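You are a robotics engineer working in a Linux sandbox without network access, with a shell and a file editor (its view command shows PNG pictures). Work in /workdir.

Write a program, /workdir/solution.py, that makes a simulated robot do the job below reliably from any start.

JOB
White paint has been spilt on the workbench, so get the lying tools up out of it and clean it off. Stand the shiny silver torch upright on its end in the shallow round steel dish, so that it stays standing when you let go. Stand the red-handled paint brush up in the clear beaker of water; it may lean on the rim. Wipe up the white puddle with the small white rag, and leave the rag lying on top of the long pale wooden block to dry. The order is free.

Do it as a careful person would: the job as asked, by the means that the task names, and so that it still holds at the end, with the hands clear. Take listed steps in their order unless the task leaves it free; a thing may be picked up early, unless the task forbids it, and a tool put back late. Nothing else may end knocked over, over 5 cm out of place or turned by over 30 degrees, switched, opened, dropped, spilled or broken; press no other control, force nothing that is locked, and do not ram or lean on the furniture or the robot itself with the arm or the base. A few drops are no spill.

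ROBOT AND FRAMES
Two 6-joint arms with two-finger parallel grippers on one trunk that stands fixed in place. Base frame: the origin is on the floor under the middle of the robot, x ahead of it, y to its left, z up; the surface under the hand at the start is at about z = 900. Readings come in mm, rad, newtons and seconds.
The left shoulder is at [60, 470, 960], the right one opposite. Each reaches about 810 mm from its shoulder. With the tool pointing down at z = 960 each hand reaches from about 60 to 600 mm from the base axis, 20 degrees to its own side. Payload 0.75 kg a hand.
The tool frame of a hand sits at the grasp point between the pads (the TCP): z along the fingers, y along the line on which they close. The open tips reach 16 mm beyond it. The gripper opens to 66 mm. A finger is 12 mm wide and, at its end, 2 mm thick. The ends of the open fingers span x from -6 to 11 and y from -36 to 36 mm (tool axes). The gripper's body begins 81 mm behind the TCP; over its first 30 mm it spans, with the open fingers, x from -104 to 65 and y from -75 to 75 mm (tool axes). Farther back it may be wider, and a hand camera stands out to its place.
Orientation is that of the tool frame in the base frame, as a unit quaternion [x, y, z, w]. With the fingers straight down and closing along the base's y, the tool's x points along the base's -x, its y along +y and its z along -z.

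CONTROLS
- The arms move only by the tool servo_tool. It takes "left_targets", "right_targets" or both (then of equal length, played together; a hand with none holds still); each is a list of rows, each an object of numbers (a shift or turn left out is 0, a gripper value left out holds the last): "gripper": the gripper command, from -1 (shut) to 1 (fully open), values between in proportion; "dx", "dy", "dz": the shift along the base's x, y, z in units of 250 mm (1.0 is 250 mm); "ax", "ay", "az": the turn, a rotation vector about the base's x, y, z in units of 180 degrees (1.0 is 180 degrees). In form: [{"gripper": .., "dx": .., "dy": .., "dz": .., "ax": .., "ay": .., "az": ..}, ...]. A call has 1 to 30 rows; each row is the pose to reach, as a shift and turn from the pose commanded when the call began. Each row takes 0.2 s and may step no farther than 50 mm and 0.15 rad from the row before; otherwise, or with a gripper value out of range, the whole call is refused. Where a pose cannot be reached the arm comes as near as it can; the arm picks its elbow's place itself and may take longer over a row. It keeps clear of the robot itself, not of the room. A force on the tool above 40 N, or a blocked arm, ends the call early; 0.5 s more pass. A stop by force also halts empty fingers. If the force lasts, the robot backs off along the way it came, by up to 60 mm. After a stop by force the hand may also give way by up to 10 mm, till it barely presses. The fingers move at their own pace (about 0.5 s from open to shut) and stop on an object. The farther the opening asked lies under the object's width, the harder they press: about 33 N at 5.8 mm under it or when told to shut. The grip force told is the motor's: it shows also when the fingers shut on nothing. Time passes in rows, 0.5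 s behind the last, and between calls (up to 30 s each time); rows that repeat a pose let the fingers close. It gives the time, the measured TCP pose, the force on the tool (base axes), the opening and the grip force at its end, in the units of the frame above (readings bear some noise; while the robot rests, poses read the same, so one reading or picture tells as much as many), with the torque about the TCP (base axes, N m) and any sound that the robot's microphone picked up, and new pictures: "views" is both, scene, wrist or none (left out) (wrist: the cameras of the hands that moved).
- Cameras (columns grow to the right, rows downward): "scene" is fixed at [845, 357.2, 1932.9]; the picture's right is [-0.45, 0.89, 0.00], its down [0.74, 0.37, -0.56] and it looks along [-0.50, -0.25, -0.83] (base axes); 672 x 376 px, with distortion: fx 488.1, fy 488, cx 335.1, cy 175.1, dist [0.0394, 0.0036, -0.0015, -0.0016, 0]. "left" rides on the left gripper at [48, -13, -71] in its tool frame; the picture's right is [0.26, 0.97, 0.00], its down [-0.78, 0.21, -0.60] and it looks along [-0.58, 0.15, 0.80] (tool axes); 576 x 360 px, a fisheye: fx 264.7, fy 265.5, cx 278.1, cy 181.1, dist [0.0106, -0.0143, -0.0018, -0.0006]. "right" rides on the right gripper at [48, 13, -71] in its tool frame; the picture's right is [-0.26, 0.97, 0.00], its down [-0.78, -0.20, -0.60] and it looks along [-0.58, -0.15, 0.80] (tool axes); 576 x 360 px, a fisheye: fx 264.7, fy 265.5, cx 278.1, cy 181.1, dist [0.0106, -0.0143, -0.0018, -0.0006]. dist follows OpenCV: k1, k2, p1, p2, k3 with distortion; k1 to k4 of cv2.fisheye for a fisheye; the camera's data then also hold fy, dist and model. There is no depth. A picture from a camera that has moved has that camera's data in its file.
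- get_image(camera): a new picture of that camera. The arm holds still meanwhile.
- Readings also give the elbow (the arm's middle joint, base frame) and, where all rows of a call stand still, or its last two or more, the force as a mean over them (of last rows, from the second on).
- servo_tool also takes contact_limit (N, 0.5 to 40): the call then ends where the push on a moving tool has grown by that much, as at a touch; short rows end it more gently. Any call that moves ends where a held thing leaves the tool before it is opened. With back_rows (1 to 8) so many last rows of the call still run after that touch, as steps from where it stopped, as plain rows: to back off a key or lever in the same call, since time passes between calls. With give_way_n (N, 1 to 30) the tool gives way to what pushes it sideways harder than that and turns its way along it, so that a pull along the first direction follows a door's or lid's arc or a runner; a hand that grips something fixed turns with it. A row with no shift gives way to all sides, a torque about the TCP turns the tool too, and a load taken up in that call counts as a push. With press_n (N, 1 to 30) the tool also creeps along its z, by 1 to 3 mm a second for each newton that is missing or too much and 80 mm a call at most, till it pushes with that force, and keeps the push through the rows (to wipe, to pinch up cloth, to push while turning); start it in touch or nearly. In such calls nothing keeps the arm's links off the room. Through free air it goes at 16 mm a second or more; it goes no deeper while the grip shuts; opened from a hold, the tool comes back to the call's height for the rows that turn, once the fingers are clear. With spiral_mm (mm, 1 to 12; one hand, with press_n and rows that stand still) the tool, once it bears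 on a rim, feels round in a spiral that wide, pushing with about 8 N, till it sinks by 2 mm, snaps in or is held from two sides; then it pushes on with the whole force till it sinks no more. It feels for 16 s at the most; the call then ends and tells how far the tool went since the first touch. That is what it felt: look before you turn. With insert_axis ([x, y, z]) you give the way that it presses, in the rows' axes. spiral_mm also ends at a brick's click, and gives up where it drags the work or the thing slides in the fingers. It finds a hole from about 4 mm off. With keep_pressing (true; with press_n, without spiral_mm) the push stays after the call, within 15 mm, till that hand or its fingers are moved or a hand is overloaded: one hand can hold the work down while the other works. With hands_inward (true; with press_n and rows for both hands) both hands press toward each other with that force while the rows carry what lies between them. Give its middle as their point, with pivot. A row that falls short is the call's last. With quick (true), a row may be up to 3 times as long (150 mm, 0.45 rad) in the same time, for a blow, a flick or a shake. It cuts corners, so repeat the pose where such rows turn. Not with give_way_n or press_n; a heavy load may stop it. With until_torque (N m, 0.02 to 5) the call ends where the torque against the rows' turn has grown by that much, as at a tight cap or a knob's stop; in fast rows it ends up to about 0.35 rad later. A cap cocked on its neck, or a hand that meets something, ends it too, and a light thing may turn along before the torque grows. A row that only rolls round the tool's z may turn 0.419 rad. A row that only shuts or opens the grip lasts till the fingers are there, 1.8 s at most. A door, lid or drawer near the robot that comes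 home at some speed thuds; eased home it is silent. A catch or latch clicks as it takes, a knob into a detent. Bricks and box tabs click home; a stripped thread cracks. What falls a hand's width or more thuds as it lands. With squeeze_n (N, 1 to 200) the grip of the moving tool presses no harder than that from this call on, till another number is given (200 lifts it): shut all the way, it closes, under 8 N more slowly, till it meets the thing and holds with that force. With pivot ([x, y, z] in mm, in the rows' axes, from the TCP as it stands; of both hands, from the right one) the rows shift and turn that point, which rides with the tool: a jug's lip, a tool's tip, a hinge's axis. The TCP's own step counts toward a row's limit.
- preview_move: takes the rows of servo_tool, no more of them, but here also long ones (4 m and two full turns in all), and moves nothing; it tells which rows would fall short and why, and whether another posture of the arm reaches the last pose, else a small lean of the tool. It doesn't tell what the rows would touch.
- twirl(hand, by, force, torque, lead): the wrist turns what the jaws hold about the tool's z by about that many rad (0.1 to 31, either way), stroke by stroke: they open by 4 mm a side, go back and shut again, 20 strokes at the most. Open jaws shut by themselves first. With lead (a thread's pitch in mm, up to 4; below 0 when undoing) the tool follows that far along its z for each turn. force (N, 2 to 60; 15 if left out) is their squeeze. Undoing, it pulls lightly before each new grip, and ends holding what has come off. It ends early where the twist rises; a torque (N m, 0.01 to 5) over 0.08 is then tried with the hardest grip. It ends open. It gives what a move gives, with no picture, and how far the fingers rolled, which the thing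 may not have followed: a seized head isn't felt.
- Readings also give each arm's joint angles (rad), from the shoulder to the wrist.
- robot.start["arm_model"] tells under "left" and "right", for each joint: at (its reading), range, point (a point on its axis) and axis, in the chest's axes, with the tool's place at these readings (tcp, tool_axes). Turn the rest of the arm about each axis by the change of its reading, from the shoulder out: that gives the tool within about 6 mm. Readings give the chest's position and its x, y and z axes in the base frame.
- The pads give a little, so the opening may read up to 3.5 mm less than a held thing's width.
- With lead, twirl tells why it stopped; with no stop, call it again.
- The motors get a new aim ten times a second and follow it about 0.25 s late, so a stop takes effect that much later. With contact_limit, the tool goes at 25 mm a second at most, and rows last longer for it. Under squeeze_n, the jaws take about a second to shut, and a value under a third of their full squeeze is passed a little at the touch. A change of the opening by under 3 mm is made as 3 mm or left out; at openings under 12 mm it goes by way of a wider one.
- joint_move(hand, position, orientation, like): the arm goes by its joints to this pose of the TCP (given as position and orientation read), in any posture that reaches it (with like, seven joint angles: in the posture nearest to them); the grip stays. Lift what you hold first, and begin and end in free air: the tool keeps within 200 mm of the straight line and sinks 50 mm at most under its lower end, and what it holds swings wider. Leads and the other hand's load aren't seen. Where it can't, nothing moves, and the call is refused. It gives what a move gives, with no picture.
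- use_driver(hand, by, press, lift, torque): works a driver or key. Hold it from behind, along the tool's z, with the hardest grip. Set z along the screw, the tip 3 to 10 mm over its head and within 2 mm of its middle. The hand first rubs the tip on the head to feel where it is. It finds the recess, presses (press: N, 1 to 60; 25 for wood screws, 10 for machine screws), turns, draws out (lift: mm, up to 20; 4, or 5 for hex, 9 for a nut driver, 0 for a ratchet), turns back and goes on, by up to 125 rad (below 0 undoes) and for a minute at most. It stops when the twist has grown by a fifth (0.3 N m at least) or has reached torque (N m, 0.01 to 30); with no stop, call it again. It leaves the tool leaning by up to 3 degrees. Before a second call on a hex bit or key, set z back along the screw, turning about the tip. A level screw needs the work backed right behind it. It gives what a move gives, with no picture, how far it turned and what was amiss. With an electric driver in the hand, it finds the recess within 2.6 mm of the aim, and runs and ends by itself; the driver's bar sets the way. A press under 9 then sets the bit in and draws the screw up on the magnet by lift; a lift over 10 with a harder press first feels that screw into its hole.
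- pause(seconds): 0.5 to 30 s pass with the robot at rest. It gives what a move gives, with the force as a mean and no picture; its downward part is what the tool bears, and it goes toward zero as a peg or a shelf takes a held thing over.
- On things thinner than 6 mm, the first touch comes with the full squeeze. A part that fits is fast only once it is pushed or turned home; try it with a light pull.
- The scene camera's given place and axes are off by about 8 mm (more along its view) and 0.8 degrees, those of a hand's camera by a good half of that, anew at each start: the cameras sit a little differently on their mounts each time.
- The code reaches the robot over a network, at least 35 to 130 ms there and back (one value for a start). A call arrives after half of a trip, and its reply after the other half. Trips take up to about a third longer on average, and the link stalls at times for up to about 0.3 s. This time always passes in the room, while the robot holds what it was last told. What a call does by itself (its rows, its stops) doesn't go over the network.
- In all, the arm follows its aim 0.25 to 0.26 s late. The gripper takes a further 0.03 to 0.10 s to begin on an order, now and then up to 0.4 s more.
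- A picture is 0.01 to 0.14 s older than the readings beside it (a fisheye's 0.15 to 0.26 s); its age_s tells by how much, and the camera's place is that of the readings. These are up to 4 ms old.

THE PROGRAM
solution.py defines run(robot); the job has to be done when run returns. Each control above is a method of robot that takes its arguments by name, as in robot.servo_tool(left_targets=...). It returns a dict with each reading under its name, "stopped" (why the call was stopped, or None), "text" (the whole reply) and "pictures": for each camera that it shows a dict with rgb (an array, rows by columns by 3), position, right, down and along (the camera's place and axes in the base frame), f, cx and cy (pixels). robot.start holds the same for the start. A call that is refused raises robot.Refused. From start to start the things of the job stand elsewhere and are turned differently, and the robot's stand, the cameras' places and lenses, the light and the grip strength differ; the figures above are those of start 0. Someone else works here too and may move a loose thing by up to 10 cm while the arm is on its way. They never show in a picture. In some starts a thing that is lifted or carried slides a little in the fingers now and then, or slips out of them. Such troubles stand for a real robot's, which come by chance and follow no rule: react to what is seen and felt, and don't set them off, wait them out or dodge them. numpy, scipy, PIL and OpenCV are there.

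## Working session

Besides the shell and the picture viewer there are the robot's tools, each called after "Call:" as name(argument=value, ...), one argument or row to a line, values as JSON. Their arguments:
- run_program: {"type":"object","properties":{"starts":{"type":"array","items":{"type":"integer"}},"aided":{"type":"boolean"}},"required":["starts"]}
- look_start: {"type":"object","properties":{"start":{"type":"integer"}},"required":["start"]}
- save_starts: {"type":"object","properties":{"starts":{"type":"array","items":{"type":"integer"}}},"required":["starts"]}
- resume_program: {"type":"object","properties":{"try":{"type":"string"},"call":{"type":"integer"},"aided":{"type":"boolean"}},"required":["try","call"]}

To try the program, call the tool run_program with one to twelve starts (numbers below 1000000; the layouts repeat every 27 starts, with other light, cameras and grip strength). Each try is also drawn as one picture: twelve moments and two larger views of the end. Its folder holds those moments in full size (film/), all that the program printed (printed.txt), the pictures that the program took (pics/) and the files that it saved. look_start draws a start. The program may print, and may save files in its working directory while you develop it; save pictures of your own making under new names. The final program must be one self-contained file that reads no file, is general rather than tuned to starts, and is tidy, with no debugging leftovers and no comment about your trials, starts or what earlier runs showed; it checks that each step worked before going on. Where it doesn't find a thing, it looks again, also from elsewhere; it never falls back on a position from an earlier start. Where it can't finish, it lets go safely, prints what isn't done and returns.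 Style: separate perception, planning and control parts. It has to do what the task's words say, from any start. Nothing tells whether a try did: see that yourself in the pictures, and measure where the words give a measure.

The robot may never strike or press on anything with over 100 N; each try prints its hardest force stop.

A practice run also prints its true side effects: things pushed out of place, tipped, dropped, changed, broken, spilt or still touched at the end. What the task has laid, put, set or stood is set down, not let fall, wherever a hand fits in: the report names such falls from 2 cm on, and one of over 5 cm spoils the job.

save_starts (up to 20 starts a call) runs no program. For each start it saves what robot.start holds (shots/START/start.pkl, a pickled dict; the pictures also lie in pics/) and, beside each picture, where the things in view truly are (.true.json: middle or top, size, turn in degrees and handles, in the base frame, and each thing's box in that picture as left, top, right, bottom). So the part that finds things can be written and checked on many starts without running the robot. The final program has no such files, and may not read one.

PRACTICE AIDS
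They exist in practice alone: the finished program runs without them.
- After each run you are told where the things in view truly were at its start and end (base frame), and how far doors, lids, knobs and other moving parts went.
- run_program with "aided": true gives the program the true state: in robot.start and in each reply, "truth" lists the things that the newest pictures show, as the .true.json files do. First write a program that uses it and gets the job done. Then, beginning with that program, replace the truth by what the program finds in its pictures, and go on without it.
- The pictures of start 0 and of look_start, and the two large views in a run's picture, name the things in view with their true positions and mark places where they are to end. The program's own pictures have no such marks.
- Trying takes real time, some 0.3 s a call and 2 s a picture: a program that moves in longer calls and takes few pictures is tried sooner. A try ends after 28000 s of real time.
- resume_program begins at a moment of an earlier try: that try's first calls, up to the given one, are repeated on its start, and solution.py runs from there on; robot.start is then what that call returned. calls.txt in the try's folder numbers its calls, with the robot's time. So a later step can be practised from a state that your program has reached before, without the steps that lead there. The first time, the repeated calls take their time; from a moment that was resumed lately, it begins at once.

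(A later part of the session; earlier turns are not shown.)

```bash
cd /workdir && ls -la . dev dev/src runs && wc -l dev/src/*.py
```

```text
.:
total 92
drwxr-xr-x  8 agent agent  4096 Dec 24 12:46 .
drwxr-xr-x 22 root  root   4096 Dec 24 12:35 ..
drwxr-xr-x  4 agent agent  4096 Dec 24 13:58 dev
drwxr-xr-x  2 agent agent  4096 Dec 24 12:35 pics
drwxr-xr-x 22 agent agent  4096 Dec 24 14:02 runs
drwxr-xr-x 44 agent agent  4096 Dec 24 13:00 shots
-rw-r--r--  1 agent agent 51812 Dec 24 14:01 solution.py
drwxr-xr-x  3 agent agent  4096 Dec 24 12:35 start0
drwxr-xr-x  2 agent agent  4096 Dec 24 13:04 view

dev:
total 88
drwxr-xr-x 4 agent agent 4096 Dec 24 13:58 .
drwxr-xr-x 8 agent agent 4096 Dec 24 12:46 ..
-rwxr-xr-x 1 agent agent  354 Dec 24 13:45 build.sh
-rw-r--r-- 1 agent agent 2309 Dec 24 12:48 cam.py
-rw-r--r-- 1 agent agent  582 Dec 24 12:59 crops.py
-rw-r--r-- 1 agent agent 3171 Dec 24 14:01 devtail.py
drwxr-xr-x 2 agent agent 4096 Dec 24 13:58 exp
-rw-r--r-- 1 agent agent  470 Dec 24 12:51 lastpics.py
-rw-r--r-- 1 agent agent  930 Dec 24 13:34 layouts.py
-rw-r--r-- 1 agent agent 1437 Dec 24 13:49 lib.py
-rw-r--r-- 1 agent agent  670 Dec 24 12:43 montage.py
-rw-r--r-- 1 agent agent  508 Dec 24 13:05 puddle.py
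-rw-r--r-- 1 agent agent 4060 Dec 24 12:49 reg.py
drwxr-xr-x 2 agent agent 4096 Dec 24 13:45 src
-rw-r--r-- 1 agent agent  622 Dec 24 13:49 t1.py
-rw-r--r-- 1 agent agent 1009 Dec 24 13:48 t2.py
-rw-r--r-- 1 agent agent 1107 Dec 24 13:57 t3.py
-rw-r--r-- 1 agent agent 1821 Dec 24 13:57 t4.py
-rw-r--r-- 1 agent agent 1878 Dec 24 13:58 t5.py
-rw-r--r-- 1 agent agent 1421 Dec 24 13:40 tplan.py
-rw-r--r-- 1 agent agent 1302 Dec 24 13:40 tplan2.py
-rw-r--r-- 1 agent agent  765 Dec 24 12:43 truth_table.py

dev/src:
total 64
drwxr-xr-x 2 agent agent  4096 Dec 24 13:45 .
drwxr-xr-x 4 agent agent  4096 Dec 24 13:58 ..
-rw-r--r-- 1 agent agent  9390 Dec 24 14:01 10_geometry.py
-rw-r--r-- 1 agent agent 11680 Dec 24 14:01 20_views.py
-rw-r--r-- 1 agent agent 10805 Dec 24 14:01 30_planning.py
-rw-r--r-- 1 agent agent  7070 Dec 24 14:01 40_control.py
-rw-r--r-- 1 agent agent  1694 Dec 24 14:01 45_eyes.py
-rw-r--r-- 1 agent agent  7985 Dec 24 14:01 50_job.py

runs:
total 88
drwxr-xr-x 22 agent agent 4096 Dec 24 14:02 .
drwxr-xr-x  8 agent agent 4096 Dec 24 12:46 ..
drwxr-xr-x  4 agent agent 4096 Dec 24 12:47 003_start0
drwxr-xr-x  4 agent agent 4096 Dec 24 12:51 004_start0
drwxr-xr-x  4 agent agent 4096 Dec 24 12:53 005_start2
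drwxr-xr-x  4 agent agent 4096 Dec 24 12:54 006_start2
drwxr-xr-x  4 agent agent 4096 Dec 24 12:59 007_start2
drwxr-xr-x  4 agent agent 4096 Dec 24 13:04 009_start2
drwxr-xr-x  4 agent agent 4096 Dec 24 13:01 009_start29
drwxr-xr-x  4 agent agent 4096 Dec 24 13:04 009_start56
drwxr-xr-x  4 agent agent 4096 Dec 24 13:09 010_start29
drwxr-xr-x  4 agent agent 4096 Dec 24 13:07 010_start56
drwxr-xr-x  4 agent agent 4096 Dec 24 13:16 011_start29
drwxr-xr-x  4 agent agent 4096 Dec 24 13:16 011_start56
drwxr-xr-x  4 agent agent 4096 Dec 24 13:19 012_start29
drwxr-xr-x  4 agent agent 4096 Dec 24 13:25 013_start56
drwxr-xr-x  4 agent agent 4096 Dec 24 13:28 014_start56
drwxr-xr-x  4 agent agent 4096 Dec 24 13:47 015_start3
drwxr-xr-x  4 agent agent 4096 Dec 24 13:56 016_start3
drwxr-xr-x  4 agent agent 4096 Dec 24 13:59 017_start3
drwxr-xr-x  4 agent agent 4096 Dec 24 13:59 017_start5
drwxr-xr-x  4 agent agent 4096 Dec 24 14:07 018_start4
  242 dev/src/10_geometry.py
  236 dev/src/20_views.py
  223 dev/src/30_planning.py
  165 dev/src/40_control.py
   43 dev/src/45_eyes.py
  154 dev/src/50_job.py
 1063 total
```

```bash
cd /workdir && cat dev/src/10_geometry.py dev/src/20_views.py
```

```text
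"""Clears a paint spill: torch into the dish, brush into the beaker, puddle wiped, rag on the block.

The parts, in order: geometry, perception, planning, control, and the job that ties them together.
Lengths are in mm and angles in rad. Poses are in the base frame unless a name says otherwise.
"""
import itertools
import math
from dataclasses import dataclass

import cv2
import numpy as np
from scipy.spatial.transform import Rotation

# ======================================================================================
# Geometry
# ======================================================================================

BENCH = 900.0
UP = np.array([0.0, 0.0, 1.0])
SIDES = ("left", "right")


def rot_x(angle):
    c, s = math.cos(angle), math.sin(angle)
    return np.array([[1, 0, 0], [0, c, -s], [0, s, c]])


def rot_y(angle):
    c, s = math.cos(angle), math.sin(angle)
    return np.array([[c, 0, s], [0, 1, 0], [-s, 0, c]])


def rot_z(angle):
    c, s = math.cos(angle), math.sin(angle)
    return np.array([[c, -s, 0], [s, c, 0], [0, 0, 1]])


def turn_matrix(vector):
    return cv2.Rodrigues(np.asarray(vector, float))[0]


def turn_vector(matrix):
    return Rotation.from_matrix(matrix).as_rotvec()


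def heading(yaw):
    return np.array([math.cos(yaw), math.sin(yaw), 0.0])


def bearing(vector):
    return math.atan2(vector[1], vector[0])


def length(vectors):
    return np.linalg.norm(vectors, axis=-1)


def pointing(yaw, tilt):
    """Tool axes with the fingers down, swung forward by `tilt` toward `yaw`."""
    return rot_z(yaw) @ rot_y(math.pi - tilt)


class Pose:
    """A place `p` and the axes `R` (as columns) of a frame."""

    def __init__(self, p, R=None):
        self.p = np.array(p, float)
        self.R = np.eye(3) if R is None else np.array(R, float)

    def __matmul__(self, other):
        return Pose(self.p + self.R @ other.p, self.R @ other.R)

    def inverse(self):
        return Pose(-self.p @ self.R, self.R.T)

    def apply(self, points):
        return np.asarray(points, float) @ self.R.T + self.p

    def shifted(self, shift):
        return Pose(self.p + shift, self.R)

    def distance_to(self, other):
        return length(other.p - self.p)

    def angle_to(self, other):
        return math.acos(np.clip((np.trace(self.R.T @ other.R) - 1) / 2, -1, 1))

    def toward(self, other, share):
        return self.offset_by(share * self.offset_to(other))

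    def offset_to(self, other):
        """The shift and the turn (as a rotation vector) that lead to the other pose."""
        return np.concatenate([other.p - self.p, turn_vector(other.R @ self.R.T)])

    def offset_by(self, offset):
        return Pose(self.p + offset[:3], turn_matrix(offset[3:]) @ self.R)

    @property
    def yaw(self):
        return bearing(self.R[:, 0])


# --- The arms. Joints: waist, shoulder, elbow, forearm roll, wrist pitch, wrist roll. ---

SHOULDERS = {"left": np.array([60.0, 470.0, 960.0]), "right": np.array([60.0, -470.0, 960.0])}
JOINT_SIGNS = {"left": np.array([-1, 1, 1, -1, 1, -1]), "right": np.ones(6)}
JOINT_LOW = np.array([-3.054, -1.815, 0.035, -3.054, -1.833, -3.054])
JOINT_HIGH = np.array([3.054, 1.222, 3.107, 3.054, 2.199, 3.054])
UPPER_ARM, FOREARM, HAND_LENGTH, ELBOW_OFFSET = 305.9, 300.0, 199.8, 0.196
FULL_GAP = 66.0


def arm_shape(side, q):
    """The elbow's place, the wrist's place and the tool's pose at the joint angles q."""
    waist = rot_z(q[0])
    elbow = SHOULDERS[side] + waist @ rot_y(q[1] + ELBOW_OFFSET)[:, 2] * UPPER_ARM
    forearm = waist @ rot_y(q[1] + q[2])
    wrist = elbow + forearm[:, 2] * FOREARM
    axes = forearm @ rot_z(q[3]) @ rot_y(q[4]) @ rot_z(q[5])
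    return elbow, wrist, Pose(wrist + axes[:, 2] * HAND_LENGTH, axes)


def joints_for(side, tool):
    """The joint angles for a tool pose (elbow up, wrist unflipped), or None if it lies too far off."""
    reach = tool.p - tool.R[:, 2] * HAND_LENGTH - SHOULDERS[side]
    cos_bend = (reach @ reach - UPPER_ARM ** 2 - FOREARM ** 2) / (2 * UPPER_ARM * FOREARM)
    if abs(cos_bend) >= 1:
        return None
    bend = math.acos(cos_bend)
    lean = (math.atan2(length(reach[:2]), reach[2])
            - math.atan2(FOREARM * math.sin(bend), UPPER_ARM + FOREARM * cos_bend))
    waist = bearing(reach)
    wrist = (rot_z(waist) @ rot_y(lean + bend)).T @ tool.R
    return np.array([waist, lean - ELBOW_OFFSET, bend + ELBOW_OFFSET, bearing(wrist[:, 2]),
                     math.acos(np.clip(wrist[2, 2], -1, 1)), math.atan2(wrist[2, 1], -wrist[2, 0])])


def ball_row(start, end, count):
    """Balls (x, y, z, radius) spread evenly between two balls."""
    return np.linspace(start, end, count)


def moved_balls(pose, balls):
    return np.column_stack([pose.apply(balls[:, :3]), balls[:, 3]])


FINGER_BALLS = np.vstack([ball_row((2, s * 35, 10, 6), (0, s * 50, -62, 22), 5) for s in (-1, 1)])
# Two convex pieces that enclose a finger, as sections (z, span in x, span in y outward from its pad).
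FINGER_SECTIONS = (((19, (-8, 14), (-4, 7)), (-48, (-24, 29), (-1, 27)), (-75, (-30, 29), (2, 30))),
                   ((-36, (-10, 28), (2, 38)), (-75, (-40, 30), (2, 52))))
CAMERA_MOUNT_BALLS = np.array([(-82, -15, -103, 22), (-82, 15, -103, 22), (-86, 0, -125, 28)], float)
PALM_BALLS = np.vstack([
    [(x, y, -101, 20) for x in (-45, 0, 35) for y in (-55, 0, 55)],
    [(48, -13, -78, 20), (48, 13, -78, 20), (0, 0, -140, 48)],
    CAMERA_MOUNT_BALLS])


def arm_balls(side, q, fingers=True):
    """Balls that enclose an arm from the middle of its upper arm on."""
    elbow, wrist, tool = arm_shape(side, q)
    links = [ball_row((*(SHOULDERS[side] + elbow) / 2, 40), (*elbow, 60), 3),
             ball_row((*elbow, 55), (*wrist, 42), 7), moved_balls(tool, PALM_BALLS)]
    return np.vstack(links + [moved_balls(tool, FINGER_BALLS)] * fingers)


class Calibration:
    """How an arm truly lies against its joint readings, learned from where its camera is found to be.

    The unknowns: six joint offsets, the sag of shoulder, elbow and wrist under their load,
    the arm's place on the bench map, and the camera's seat on the hand.
    """

    SPREAD = np.array([0.025, 0.02, 0.025, 0.05, 0.05, 0.04, 0.008, 0.008, 0.008,
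                       4, 4, 3, 3, 3, 3, 0.008, 0.008, 0.008])
    NOISE = np.array([1.5, 1.5, 1.5, 0.006, 0.006, 0.006])

    def __init__(self, side):
        self.side = side
        self.unknowns = np.zeros(len(self.SPREAD))
        self.covariance = np.diag(self.SPREAD ** 2)

    @staticmethod
    def _offsets(q, unknowns):
        upper, fore = math.sin(q[1] + ELBOW_OFFSET), math.sin(q[1] + q[2])
        hand = fore * math.cos(q[4]) + math.cos(q[1] + q[2]) * math.sin(q[4]) * math.cos(q[3])
        loads = np.array([1.7 * upper + fore + 0.2 * hand, fore + 0.2 * hand, hand * math.cos(q[3])])
        offsets = unknowns[:6].copy()
        offsets[[1, 2, 4]] += unknowns[6:9] * loads
        return offsets

    def _tool(self, q, unknowns):
        return arm_shape(self.side, q + self._offsets(q, unknowns))[2].shifted(unknowns[9:12])

    def _carrier(self, q, unknowns):
        return self._tool(q, unknowns) @ Pose(unknowns[12:15], turn_matrix(unknowns[15:]))

    def tool(self, q):
        """The true pose of the tool."""
        return self._tool(q, self.unknowns)

    def carrier(self, q):
        """The pose that the tool would have if its camera sat just where it is said to."""
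        return self._carrier(q, self.unknowns)

    def balls(self, q, fingers=True):
        return arm_balls(self.side, q + self._offsets(q, self.unknowns), fingers) + (*self.unknowns[9:12], 0)

    def joints(self, tool):
        """The joint readings at which the tool truly has this pose, or None if it is out of reach."""
        q = joints_for(self.side, tool.shifted(-self.unknowns[9:12]))
        if q is None:
            return None
        q = q - self._offsets(q, self.unknowns)
        return q if (q > JOINT_LOW).all() and (q < JOINT_HIGH).all() else None

    def learn(self, q, carrier):
        expected = self.carrier(q)
        slope = np.column_stack([expected.offset_to(self._carrier(q, self.unknowns + step)) * 1e5
                                 for step in 1e-5 * np.eye(len(self.SPREAD))])
        spread = self.covariance @ slope.T
        gain = spread @ np.linalg.inv(slope @ spread + np.diag(self.NOISE ** 2))
        self.unknowns = self.unknowns + gain @ expected.offset_to(carrier)
        self.covariance = self.covariance - gain @ spread.T


# --- The things. A long thing's x runs from its middle to the end it is to stand on. ---

TORCH_LENGTH, TORCH_HEAD, TORCH_BODY = 167.0, 22.0, 17.0
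BRUSH_LENGTH, BRUSH_WIDTH, BRUSH_THICKNESS = 220.0, 51.0, 17.0
DISH_RADIUS, DISH_HEIGHT, DISH_FLOOR = 74.0, 42.0, 12.5
BEAKER_RADIUS, BEAKER_HEIGHT, BEAKER_FLOOR = 47.0, 120.0, 4.0
BLOCK_LENGTH, BLOCK_WIDTH, BLOCK_HEIGHT = 160.0, 60.0, 20.0
RAG_LENGTH, RAG_WIDTH = 96.0, 45.0

THING_BALLS = {
    "torch": ball_row((-66, 0, 0, 19), (64, 0, 0, 25), 6),
    "brush": np.vstack([ball_row((-98, 0, 0, 12), (10, 0, 0, 14), 6),
                        *(ball_row((30, y, 0, 13), (99, y, 0, 13), 4) for y in (-14, 14))]),
    "block": np.vstack([ball_row((-62, y, 0, 20), (62, y, 0, 20), 6) for y in (-13, 13)]),
    "rag": ball_row((-30, 0, 0, 20), (30, 0, 0, 20), 3),
}
VESSELS = {"dish": (DISH_RADIUS, DISH_HEIGHT), "beaker": (BEAKER_RADIUS, BEAKER_HEIGHT)}


# ======================================================================================
# Perception: pictures, and where their cameras truly were
# ======================================================================================

class Grid:
    """A raster over the bench, with rows along x and columns along y."""

    def __init__(self, low, high, step):
        self.low, self.step = np.array(low[:2], float), step
        axes = [np.arange(a, b, step) for a, b in zip(low[:2], high[:2])]
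        self.xy = np.stack(np.meshgrid(*axes, indexing="ij"), axis=-1)

    @classmethod
    def around(cls, point, reach, step):
        return cls(point[:2] - reach, point[:2] + reach + step / 2, step)

    def at_height(self, z):
        return np.dstack([self.xy, np.full(self.xy.shape[:2], z)])

    def place(self, index):
        return self.low + np.asarray(index) * self.step


def blurred(image, sigma):
    return cv2.GaussianBlur(image, (0, 0), sigma)


def grown(mask, pixels):
    """The mask grown by so many pixels; shrunk if the number is negative."""
    disc = cv2.getStructuringElement(cv2.MORPH_ELLIPSE, (2 * abs(pixels) + 1,) * 2)
    return (cv2.dilate if pixels > 0 else cv2.erode)(mask.astype(np.uint8), disc) > 0


class View:
    """A picture with its camera. `free` marks the pixels that the robot does not cover."""

    def __init__(self, picture):
        self.rgb = self.colour = np.asarray(picture["rgb"], np.float32)
        u, _, v = np.linalg.svd(np.array([picture["right"], picture["down"], picture["along"]], float).T)
        self.pose = Pose(picture["position"], u @ v)
        self.focal = np.array([picture["f"], picture.get("fy", picture["f"])])
        self.centre = np.array([picture["cx"], picture["cy"]])
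        self.dist = np.array(picture["dist"], float)
        self.fisheye = picture.get("model") == "fisheye"
        self.free = np.ones(self.rgb.shape[:2], bool)
        if self.fisheye:
            rows, columns = np.indices(self.free.shape)
            self.free = np.hypot(columns - self.centre[0], rows - self.centre[1]) < 1.07 * self.focal[0]
        self.carrier, self.mount = self.pose, Pose((0, 0, 0))

    def mount_on(self, read):
        """Notes that the camera rides on a hand which has this read pose."""
        self.carrier, self.mount = read, read.inverse() @ self.pose

    def carry_to(self, carrier):
        self.carrier, self.pose = carrier, carrier @ self.mount

    def directions(self, points):
        """The points in the camera's own axes."""
        return (np.asarray(points, float) - self.pose.p) @ self.pose.R

    def project(self, points):
        x, y, z = np.moveaxis(self.directions(points), -1, 0)
        k = self.dist
        if self.fisheye:
            radius = np.hypot(x, y) + 1e-9
            angle = np.minimum(np.arctan2(radius, z), 1.5)
            a2 = angle * angle
            scale = angle * (1 + a2 * (k[0] + a2 * (k[1] + a2 * (k[2] + a2 * k[3])))) / radius
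            u, v = x * scale, y * scale
        else:
            x, y = np.clip(x / np.maximum(z, 1), -2, 2), np.clip(y / np.maximum(z, 1), -2, 2)
            r2 = x * x + y * y
            scale = 1 + r2 * (k[0] + r2 * (k[1] + r2 * k[4]))
            u = x * scale + 2 * k[2] * x * y + k[3] * (r2 + 2 * x * x)
            v = y * scale + 2 * k[3] * x * y + k[2] * (r2 + 2 * y * y)
        return np.stack([u, v], axis=-1) * self.focal + self.centre

    def sample(self, images, points):
        """The values of each image at a 2-D array of points; zero outside the picture."""
        pixels = self.project(points).astype(np.float32)
        return [cv2.remap(np.asarray(image, np.float32), pixels, None, cv2.INTER_LINEAR) for image in images]

    def pixel_size(self, points):
        """How much of a level surface one pixel spans at these points."""
        offset = np.asarray(points) - self.pose.p
        distance = length(offset)
        return distance / self.focal[0] * np.sqrt(distance / np.maximum(np.abs(offset[..., 2]), 1))

    def hide(self, corners):
        """Marks what the convex body with these corners covers."""
        corners = corners[self.directions(corners)[:, 2] > 5]
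        if len(corners) > 2:
            covered = np.zeros(self.free.shape, np.uint8)
            cv2.fillConvexPoly(covered, cv2.convexHull(self.project(corners).round().astype(np.int32)), 1)
            self.free &= covered == 0

    def hide_balls(self, balls):
        shell = np.array([v for v in itertools.product((-1, 0, 1), repeat=3) if any(v)], float)
        for ball in balls:
            self.hide(ball[:3] + ball[3] * shell / length(shell)[:, None])

    def hide_fingers(self, read, gap):
        for side, sections in itertools.product((-1, 1), FINGER_SECTIONS):
            self.hide(read.apply([(x, side * (gap / 2 + y), z) for z, xs, ys in sections for x in xs for y in ys]))

    def balance(self):
        """Scales the colours so that the bare bench is (1, 1, 1)."""
        colour, free = self.sample([blurred(self.rgb, 1.0), self.free], Grid((360, -560), (680, 560), 4).at_height(BENCH))
        colour = colour[free > 0.99] if (free > 0.99).sum() > 100 else self.rgb[self.free]
        gray = colour.mean(axis=1)
        self.colour = self.rgb / np.median(colour[gray <= 1.8 * np.percentile(gray, 25)], axis=0).clip(5)


def robust_fit(residuals, start, spread, scales):
    """Fits parameters to 2-D residuals that hold outliers; a prior of width `spread` draws them to zero."""
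    x = np.array(start, float)
    for scale in np.repeat(scales, 3):
        r = residuals(x)
        slope = np.stack([(residuals(x + step) - r) * 1e3 for step in np.diag(spread * 1e-3)], axis=-1)
        weight = 1 / (1 + (r * r).sum(axis=1) / scale ** 2)
        normal = np.einsum("n,nai,naj->ij", weight, slope, slope) + np.eye(len(x))
        x -= spread * np.linalg.solve(normal, np.einsum("n,nai,na->i", weight, slope, r) + x / spread)
    return x


def bench_hits(camera, directions):
    """Where rays, given in the camera's own axes, meet the bench top."""
    rays = directions @ camera.R.T
    return (camera.p + rays * (BENCH - camera.p[2]) / rays[:, 2:])[:, :2]


def on_bench(xy, height=0.0):
    xy = np.asarray(xy)[..., :2]
    return np.concatenate([xy, np.full((*xy.shape[:-1], 1), BENCH + height)], axis=-1)


class BenchMap:
    """The mottling of the bench top from above. Matching it tells where a camera truly is.

    It is built from several views at once, which are corrected against each other on the way.
    """

    GRID = Grid((240, -640), (880, 620), 2.0)
    PATCH = 11
    PASSES = ((44, (10, 4, 1.5)), (12, (2, 1)), (6, (1, 0.7)))

    def __init__(self, views):
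        given = [view.carrier for view in views]
        spread = np.concatenate([np.repeat((6.0, 0.06) if view.fisheye else (8.0, 0.014), 3) for view in views])
        heights = np.array([view.pose.p[2] - BENCH for view in views])
        offsets = np.zeros(len(spread))
        for search, scales in self.PASSES:
            textures = [self._texture(view) for view in views]
            ties = []
            for i, j in itertools.combinations(range(len(views)), 2):
                here, there = self._match(textures[i], textures[j], search)
                ties.append((i, j, views[i].directions(on_bench(here)), views[j].directions(on_bench(there))))

            def residuals(x):
                cameras = [carrier.offset_by(offset) @ view.mount
                           for view, carrier, offset in zip(views, given, x.reshape(-1, 6))]
                # Without this factor, lowering all cameras would pass for a better fit.
                scale = np.sqrt(heights / np.abs([camera.p[2] - BENCH for camera in cameras]))
                return np.vstack([(bench_hits(cameras[i], a) - bench_hits(cameras[j], b)) * scale[i] * scale[j]
                                  for i, j, a, b in ties])

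            offsets = robust_fit(residuals, offsets, spread, scales)
            for view, carrier, offset in zip(views, given, offsets.reshape(-1, 6)):
                view.carry_to(carrier.offset_by(offset))
        self.total = self.weight = np.zeros(self.GRID.xy.shape[:2], np.float32)
        for view in views:
            self.add(view)

    def add(self, view):
        texture, seen = self._texture(view)
        weight = (seen / np.maximum(view.pixel_size(self.GRID.at_height(BENCH)), 1.0) ** 2).astype(np.float32)
        self.total, self.weight = self.total + weight * texture, self.weight + weight

    def register(self, view):
        """Corrects the view's camera. Returns False, and leaves it as it was, if too little matches."""
        known = (self.total / np.maximum(self.weight, 1e-6), self.weight > 0)
        expected, offset = view.carrier, np.zeros(6)
        for search, scales in ((20, (6, 3, 1.5)), self.PASSES[-1]):
            seen, mapped = self._match(self._texture(view), known, search)
            directions = view.directions(on_bench(seen))

            def residuals(x):
                return bench_hits(expected.offset_by(x) @ view.mount, directions) - mapped

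            offset = robust_fit(residuals, offset, np.repeat((4.0, 0.025), 3), scales)
            view.carry_to(expected.offset_by(offset))
        view.inliers = int((length(residuals(offset)) < 1.5).sum())
        view.offset = offset
        if view.inliers < 45:
            view.carry_to(expected)
        return view.inliers >= 45

    def _texture(self, view):
        """The fine light and dark of the bare bench, and where the view shows it."""
        points = self.GRID.at_height(BENCH)
        colour = blurred(view.colour, 0.7)
        gray = colour.mean(axis=2)
        bare = view.free & (gray > 0.35) & (gray < 1.8) & (np.ptp(colour, axis=2) < 0.3 * gray + 0.05)
        shade, seen = view.sample([np.log(gray + 0.08), grown(bare, -2)], points)
        seen = (seen > 0.99) & (length(points - view.pose.p) < 2.4 * (view.pose.p[2] - BENCH))
        mask = seen.astype(np.float32)
        fine, coarse = (blurred(shade * mask, mm / self.GRID.step) / (blurred(mask, mm / self.GRID.step) + 1e-3)
                        for mm in (1.5, 7))
        return np.clip(fine - coarse, -0.08, 0.08) * mask, seen

    def _match(self, first, second, search):
        """Places in the first texture and the places in the second that look the same."""
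        (a, a_seen), (b, b_seen) = first, second
        half, reach = self.PATCH, self.PATCH + int(search / self.GRID.step)
        a_share, b_share = (cv2.blur(m.astype(np.float32), (2 * half + 1,) * 2) for m in (a_seen, b_seen))
        usable = np.argwhere((a_share > 0.75) & (b_share > 0.5))
        inside = ((usable >= half) & (usable < np.array(a.shape) - half)).all(axis=1)
        stride = int(np.clip(math.sqrt(len(usable) / 150), 4, 14))
        pairs = []
        for i, j in usable[inside & (usable % stride == 0).all(axis=1)]:
            top, left = max(i - reach, 0), max(j - reach, 0)
            score = cv2.matchTemplate(b[top:i + reach + 1, left:j + reach + 1],
                                      a[i - half:i + half + 1, j - half:j + half + 1], cv2.TM_CCOEFF_NORMED)
            _, best, _, (x, y) = cv2.minMaxLoc(score)
            if best > 0.5 and 0 < x < score.shape[1] - 1 and 0 < y < score.shape[0] - 1:
                pairs.append((i, j, top + half + y + peak_offset(*score[y - 1:y + 2, x]),
                              left + half + x + peak_offset(*score[y, x - 1:x + 2])))
        pairs = np.reshape(pairs, (-1, 4))
        return self.GRID.place(pairs[:, :2]), self.GRID.place(pairs[:, 2:])


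def peak_offset(before, peak, after):
    return 0.5 * (before - after) / min(before - 2 * peak + after, -1e-6)
```

```bash
cd /workdir && cat dev/src/30_planning.py dev/src/40_control.py
```

```text
# ======================================================================================
# Planning
# ======================================================================================

class Obstacles:
    """What a hand has to keep clear of: the bench, the things on it and the other arm."""

    def __init__(self, things, other_arm, without=()):
        known = {name: pose for name, pose in things.items() if name not in without}
        self.balls = np.vstack([other_arm] + [moved_balls(pose, THING_BALLS[name])
                                              for name, pose in known.items()
                                              if name in ("torch", "brush", "block")])
        self.vessels = [(known[name].p[:2], *size) for name, size in VESSELS.items() if name in known]

    def clearance(self, balls, bench=True):
        """The least distance from the balls to any obstacle."""
        centres, radii = balls[:, :3], balls[:, 3]
        least = (length(centres[:, None] - self.balls[:, :3]) - self.balls[:, 3]).min(axis=1)
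        for middle, radius, height in self.vessels:
            beside, above = length(centres[:, :2] - middle) - radius, centres[:, 2] - BENCH - height
            least = np.minimum(least, np.hypot(np.maximum(beside, 0), np.maximum(above, 0)))
        if bench:
            least = np.minimum(least, centres[:, 2] - BENCH)
        return float((least - radii).min())


def shortfall(value, wanted, scale):
    """A cost that is zero from `wanted` up, and 1 at `scale` below it."""
    return (max(wanted - value, 0.0) / scale) ** 2


class Planner:
    """Chooses hand poses and ways for one arm. Poses are true poses; joint angles are readings."""

    def __init__(self, arm, q, obstacles):
        self.arm, self.side, self.q, self.obstacles = arm, arm.side, q, obstacles
        self.joints = arm.joints

    def outward(self, point):
        return bearing(point - SHOULDERS[self.side])

    def cost(self, tool):
        """How awkward a pose is: stretched, near a joint's end, near a singularity or an obstacle."""
        q = self.joints(tool)
        if q is None or q[2] < 0.55 or q[4] < 0.15:
            return math.inf
        to_limit = min((q - JOINT_LOW).min(), (JOINT_HIGH - q).min())
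        elbow, wrist, read = arm_shape(self.side, q)
        mount = read.apply(CAMERA_MOUNT_BALLS[:, :3])
        to_forearm = length(mount[:, None] - np.linspace(wrist, elbow, 16)).min()
        to_body = self.obstacles.clearance(self.arm.balls(q, fingers=False))
        to_fingers = self.obstacles.clearance(moved_balls(tool, FINGER_BALLS), bench=False)
        if to_limit < 0.05 or to_forearm < 55 or to_body < 2 or to_fingers < -8:
            return math.inf
        return (shortfall(q[2], 1.2, 0.25) + shortfall(q[4], 0.45, 0.15) + shortfall(to_limit, 0.2, 0.1)
                + shortfall(to_forearm, 75, 15) + shortfall(to_body, 30, 10) + shortfall(to_fingers, 12, 10))

    def series_cost(self, tools, from_here=False):
        """The cost of poses that the hand is to pass on straight lines, one after the other."""
        costs = [self.cost(tool) for tool in tools]
        if math.isinf(max(costs)):
            return math.inf
        joints = np.array([self.joints(tool) for tool in tools])
        if len(tools) > 1 and np.abs(np.diff(joints, axis=0)).max() > 1.5:
            return math.inf
        return max(costs) + from_here * 0.3 * np.abs(joints[0] - self.q).max()

    def route(self, goal, load=None):
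        """Joint angles along a free way to the joint angles `goal`, arched upward as far as needed.

        `load` holds the balls of what the hand carries, in the tool frame.
        """
        def clearance(q):
            balls = self.arm.balls(q)
            if load is not None:
                balls = np.vstack([balls, moved_balls(self.arm.tool(q), load)])
            return self.obstacles.clearance(balls)

        shares = np.linspace(0, 1, 41)
        wanted = np.minimum(40, np.minimum(clearance(self.q) - 3 + 250 * shares,
                                           clearance(goal) - 3 + 250 * (1 - shares)))
        arch = np.outer(np.sin(math.pi * shares) ** 0.7, (0, -1, 0, 0, 0, 0))
        best, best_lack = None, math.inf
        for lift in (0, 0.1, 0.2, 0.3, 0.45, 0.6, 0.8):
            way = self.q + np.outer(shares, goal - self.q) + lift * arch
            lack = max(want - clearance(q) for want, q in zip(wanted, way))
            if lack < best_lack - 1:
                best, best_lack = way, lack
            if lack <= 0:
                break
        return best

    def lookout(self, point, height=300.0, sidestep=0.0):
        """A pose from which the hand's camera sees `point` clear of the fingers."""
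        options = []
        for tilt, rise in itertools.product((0.0, 0.2, 0.4, 0.6, 0.8), (0, 60, 120)):
            yaw = self.outward(point) + sidestep
            back = (height + rise + 70) * math.tan(tilt + 0.26) - 70 * math.sin(tilt) - 48 * math.cos(tilt)
            tool = Pose((*(point - heading(yaw) * back)[:2], BENCH + height + rise), pointing(yaw, tilt))
            near_base = shortfall(length((tool.p - SHOULDERS[self.side])[:2]), 230, 40)
            options.append((self.cost(tool) + near_base + tilt + rise / 60, tool))
        return cheapest(options)


def cheapest(options):
    """The choice of the (cost, choice) pair with the least cost; None if none is possible."""
    cost, choice = min(options, key=lambda option: option[0], default=(math.inf, None))
    return None if math.isinf(cost) else choice


def tip_depth(tool):
    """How far the fingertips reach below the TCP."""
    corners = np.array([(x, y, 16) for x in (-6, 11) for y in (-35, 35)])
    return -(corners @ tool.R.T)[:, 2].min()


@dataclass
class Grasp:
    look: Pose   # from here the hand's camera checks the thing
    tool: Pose   # here the fingers shut
    hold: Pose   # the thing in the tool frame once it is gripped


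@dataclass
class Placing:
    hover: Pose  # over the place, with the held thing clear of its rim
    seat: Pose   # where the held thing touches down
    away: Pose   # where the open hand withdraws to


def grasp_of(thing, along, tilt, roll, skew, tip_height):
    """The grasp `along` the x of a lying thing. With a `skew` the jaws turn the thing as they shut."""
    point = thing.apply((along, 0, 0))
    tool = Pose(point, pointing(thing.yaw + skew, tilt) @ rot_z(roll))
    tool.p[2] = max(BENCH + tip_height + tip_depth(tool), point[2] - 2)
    gripped = Pose(point, rot_z(skew) @ thing.R) @ Pose((-along, 0, 0))
    backward = tool.R[:, 0] * (1, 1, 0)
    return Grasp(tool.shifted(75 * UP + 25 * backward), tool, tool.inverse() @ gripped)


def plan_grasp(planner, thing, styles, plan_sequel, tip_height):
    """The best grasp of a lying thing among `styles`, rows of (cost, along, tilt, roll).

    `plan_sequel(hold)` gives the (cost, plan) options for what is to be done with the thing.
    """
    options = []
    for style_cost, along, tilt, roll in styles:
        grasps = []
        for skew in (0, -0.12, 0.12, -0.24, 0.24):
            grasp = grasp_of(thing, along, tilt, roll, skew, tip_height)
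            cost = planner.series_cost([grasp.look, grasp.tool], from_here=True)
            grasps.append((cost + style_cost + 10 * abs(skew), grasp))
        options.append(min(grasps, key=lambda option: option[0]))
    best = (math.inf, None)
    for cost, grasp in sorted(options, key=lambda option: option[0]):
        if cost < best[0]:
            total = cost + min(sequel_cost for sequel_cost, _ in plan_sequel(grasp.hold))
            best = min(best, (total, grasp), key=lambda option: option[0])
    return best


def upright_options(planner, hold, foot, half_length, lean, foot_shift, rise):
    """Ways to stand a held long thing on the point `foot`, its top leaning away from the hand."""
    options = []
    for offset in np.radians(np.arange(-70, 71, 10)):
        yaw = planner.outward(foot) + offset
        axes = rot_z(yaw + math.pi) @ rot_y(math.pi / 2 - lean)
        thing = Pose(foot - heading(yaw) * foot_shift - axes[:, 0] * half_length, axes)
        seat = thing @ hold.inverse()
        placing = Placing(seat.shifted(rise * UP), seat, seat.shifted(-70 * seat.R[:, 2] + 10 * UP))
        options.append((planner.series_cost([placing.hover, placing.seat, placing.away], from_here=True),
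                        placing))
    return options


def torch_options(planner, hold, dish):
    foot = np.array([*dish.p[:2], BENCH + DISH_FLOOR])
    return upright_options(planner, hold, foot, TORCH_LENGTH / 2, 0.0, 0.0, DISH_HEIGHT - DISH_FLOOR + 30)


def brush_options(planner, hold, beaker):
    foot = np.array([*beaker.p[:2], BENCH + BEAKER_FLOOR + 4])
    return upright_options(planner, hold, foot, BRUSH_LENGTH / 2, 0.2, 10.0, BEAKER_HEIGHT + 25)


# With roll 0 the foot lies on the side that the hand's camera looks to.
TORCH_STYLES = [(abs(along + 23) / 8 + abs(tilt - 0.3) * 3, along, tilt, 0)
                for along in (-23, -33, -43) for tilt in np.arange(-0.1, 0.55, 0.1)]
BRUSH_STYLES = [(abs(along + 58) / 10 + abs(tilt - 0.15) * 3, along, tilt, 0)
                for along in (-58, -72) for tilt in np.arange(-0.35, 0.5, 0.1)]
RAG_STYLES = [(abs(tilt - 0.4), 0, sign * tilt, roll)
              for tilt in np.arange(0.1, 0.95, 0.1) for sign, roll in ((1, 0), (-1, math.pi))]


def flat_pose(hold, point, yaw):
    """The tool pose in which a held rag lies flat, with the fingertips on `point`."""
    axes = rot_z(yaw) @ hold.R.T
    tool = Pose(point, axes)
    return tool.shifted(tip_depth(tool) * UP - tool.R[:, 2] * (16, 16, 0))


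def wiping_options(planner, hold, puddle):
    """Headings in which a held rag can be drawn to and fro across the puddle."""
    options = []
    for offset, flip in itertools.product(np.radians(np.arange(-60, 61, 15)), (0, math.pi)):
        yaw = planner.outward(puddle) + offset + flip
        corners = [flat_pose(hold, puddle + heading(yaw) * along + heading(yaw + math.pi / 2) * across, yaw)
                   for along in (-22, 22) for across in (-55, 55)]
        options.append((planner.series_cost(corners) + abs(offset), yaw))
    return options


def laying_options(planner, hold, block):
    """Ways to lay a held rag along the middle of the block."""
    options = []
    for flip, skew, pitch in itertools.product((0, math.pi), (0, -0.15, 0.15), (0, -0.2, 0.2, -0.4, 0.4)):
        seat = flat_pose(Pose(hold.p, rot_y(pitch) @ hold.R), on_bench(block.p, BLOCK_HEIGHT), block.yaw + flip + skew)
        placing = Placing(seat.shifted(70 * UP), seat, seat.shifted(60 * UP))
        cost = planner.series_cost([placing.hover, seat], from_here=True)
        options.append((cost + 8 * abs(skew) + 4 * abs(pitch), placing))
    return options


# ======================================================================================
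# Control
# ======================================================================================

class Setback(Exception):
    """A step did not go as planned; the job looks again and decides anew."""


class Link:
    """The robot's controls, with the newest readings kept."""

    def __init__(self, robot):
        self.robot, self.readings = robot, dict(robot.start)

    def call(self, control, **arguments):
        try:
            reply = getattr(self.robot, control)(**arguments)
        except self.robot.Refused as refusal:
            raise Setback(f"the robot refused a call: {refusal}") from refusal
        self.readings.update(reply)
        return reply

    def rest(self, seconds=0.5):
        self.call("pause", seconds=seconds)

    def picture(self, camera):
        return self.call("get_image", camera=camera)["pictures"][camera]


def spaced(side, way, step, turn):
    """Joint angles along a way, so close that the tool goes `step` or turns `turn` between them."""
    poses = [arm_shape(side, q)[2] for q in way]
    marks = np.cumsum([0] + [max(a.distance_to(b) / step, a.angle_to(b) / turn, np.abs(change).max() / 0.15, 1e-6)
                             for a, b, change in zip(poses, poses[1:], np.diff(way, axis=0))])
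    places = np.linspace(0, marks[-1], math.ceil(marks[-1]) + 1)
    return np.column_stack([np.interp(places, marks, joint) for joint in np.transpose(way)])


class Hand:
    """One arm with its gripper. Its methods take true poses.

    A joint does not move until its command leads it by some play, so the commands lead by as much.
    """

    ROWS_PER_CALL = 24

    def __init__(self, link, side):
        self.link, self.side, self.arm = link, side, Calibration(side)
        self.lead = np.zeros(6)

    def _reading(self, name):
        return np.array(self.link.readings[f"{self.side}_{name}"], float)

    @property
    def q(self):
        return np.delete(self._reading("joint angles"), 2) * JOINT_SIGNS[self.side]

    @property
    def read(self):
        return Pose(self._reading("position"), Rotation.from_quat(self._reading("orientation")).as_matrix())

    @property
    def pose(self):
        return self.arm.tool(self.q)

    @property
    def gap(self):
        return float(self._reading("finger_gap"))

    @property
    def squeeze(self):
        return float(self._reading("gripper_force"))

    def _servo(self, rows, **options):
        stopped = self.link.call("servo_tool", **{f"{self.side}_targets": rows}, **options)["stopped"]
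        if stopped:
            self.lead = np.zeros(6)
            if "left the tool" in stopped:
                raise Setback("the thing slipped out of the fingers")
        return bool(stopped)

    def _play_at(self, q):
        reach = length((arm_shape(self.side, q)[1] - SHOULDERS[self.side])[:2])
        return np.array([0.002, 0.004 + 3.5e-5 * reach, 0.009, 0.005, 0.006, 0.003])

    def _send(self, way, **options):
        """Sends a way in joint angles as one call; its first entry stands for the present command."""
        first_lead, commands = self.lead, [arm_shape(self.side, way[0])[2]]
        for before, q in zip(way, way[1:]):
            play = self._play_at(q)
            self.lead = np.clip(self.lead + 10 * (q - before), -play, play)
            last, command = commands[-1], arm_shape(self.side, q + self.lead - first_lead)[2]
            parts = math.ceil(max(last.distance_to(command) / 47, last.angle_to(command) / 0.14, 1))
            commands += [last.toward(command, (part + 1) / parts) for part in range(parts)]
        units = np.repeat((250, math.pi), 3)
        return self._servo([dict(zip(("dx", "dy", "dz", "ax", "ay", "az"), (commands[0].offset_to(c) / units).tolist()))
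                            for c in commands[1:31]], **options)

    def _follow(self, way, step, turn):
        """Follows a way in joint angles. Joint friction alone can cause a stop, so only a second one counts."""
        last_stop = None
        while len(way):
            way = spaced(self.side, np.vstack([self.q, way]), step, turn)
            rows = math.ceil((len(way) - 1) / math.ceil((len(way) - 1) / self.ROWS_PER_CALL))
            if not self._send(way[:rows + 1]):
                way = way[rows + 1:]
            elif last_stop is not None and np.abs(self.q - last_stop).max() < 0.06:
                raise Setback(f"the {self.side} arm is blocked")
            else:
                last_stop = self.q
                nearest = np.argmin(length(way[:rows + 1] - self.q))
                way = way[min(nearest + 1, len(way) - 1):]

    def _line(self, *poses):
        """The joint angles along straight lines through the poses, without the first."""
        way = [self.arm.joints(a.toward(b, share)) for a, b in zip(poses, poses[1:])
               for share in np.linspace(0, 1, math.ceil(a.distance_to(b) / 10 + a.angle_to(b) / 0.1) + 2)[1:]]
        if any(q is None for q in way) or np.abs(np.diff([self.q] + way, axis=0)).max() > 0.8:
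            raise Setback(f"the {self.side} arm cannot follow the line")
        return np.array(way)

    def travel(self, way, gently=False):
        self._follow(way[1:], *((22, 0.08) if gently else (34, 0.11)))

    def slide(self, *goals, step=12.0):
        """Goes on straight lines through the goals, `step` mm in each row of 0.2 s."""
        self._follow(self._line(self.pose, *goals), step, 0.06)

    def settle(self, goal, within=2.5):
        """Goes to the goal and works off what the soft joints leave over."""
        for _ in range(3):
            if self.pose.distance_to(goal) < within and self.pose.angle_to(goal) < 0.02:
                break
            self.slide(goal)

    def rub(self, *poses, step=4.0):
        """Moves the command along lines through the poses, taking no notice of where the hand is held back.

        The first pose stands for the present command. Tells whether a force stopped the move.
        """
        way = spaced(self.side, np.vstack([self.arm.joints(poses[0]), self._line(*poses)]), step, 0.04)
        return any(self._send(way[start:start + self.ROWS_PER_CALL + 1])
                   for start in range(0, len(way) - 1, self.ROWS_PER_CALL))

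    def touch_down(self, goal, beyond):
        """Goes down to the goal and `beyond` it, then eases off till the hand barely presses.

        Returns by how much the hand was held back.
        """
        self.settle(goal.shifted(12 * UP), within=2)
        deepest = goal.shifted(-beyond * UP)
        if self.rub(self.pose, deepest, step=3):
            return self.pose.p[2] - deepest.p[2]
        held_back = self.pose.p[2] - deepest.p[2]
        if held_back > 1.5:
            self.rub(deepest, deepest.shifted(held_back * UP))
        return held_back

    def grip(self, gap):
        """Moves the fingers toward an opening and waits for them."""
        for _ in range(3):
            if not self._servo([{"gripper": 2 * gap / FULL_GAP - 1}] * 2):
                break
```

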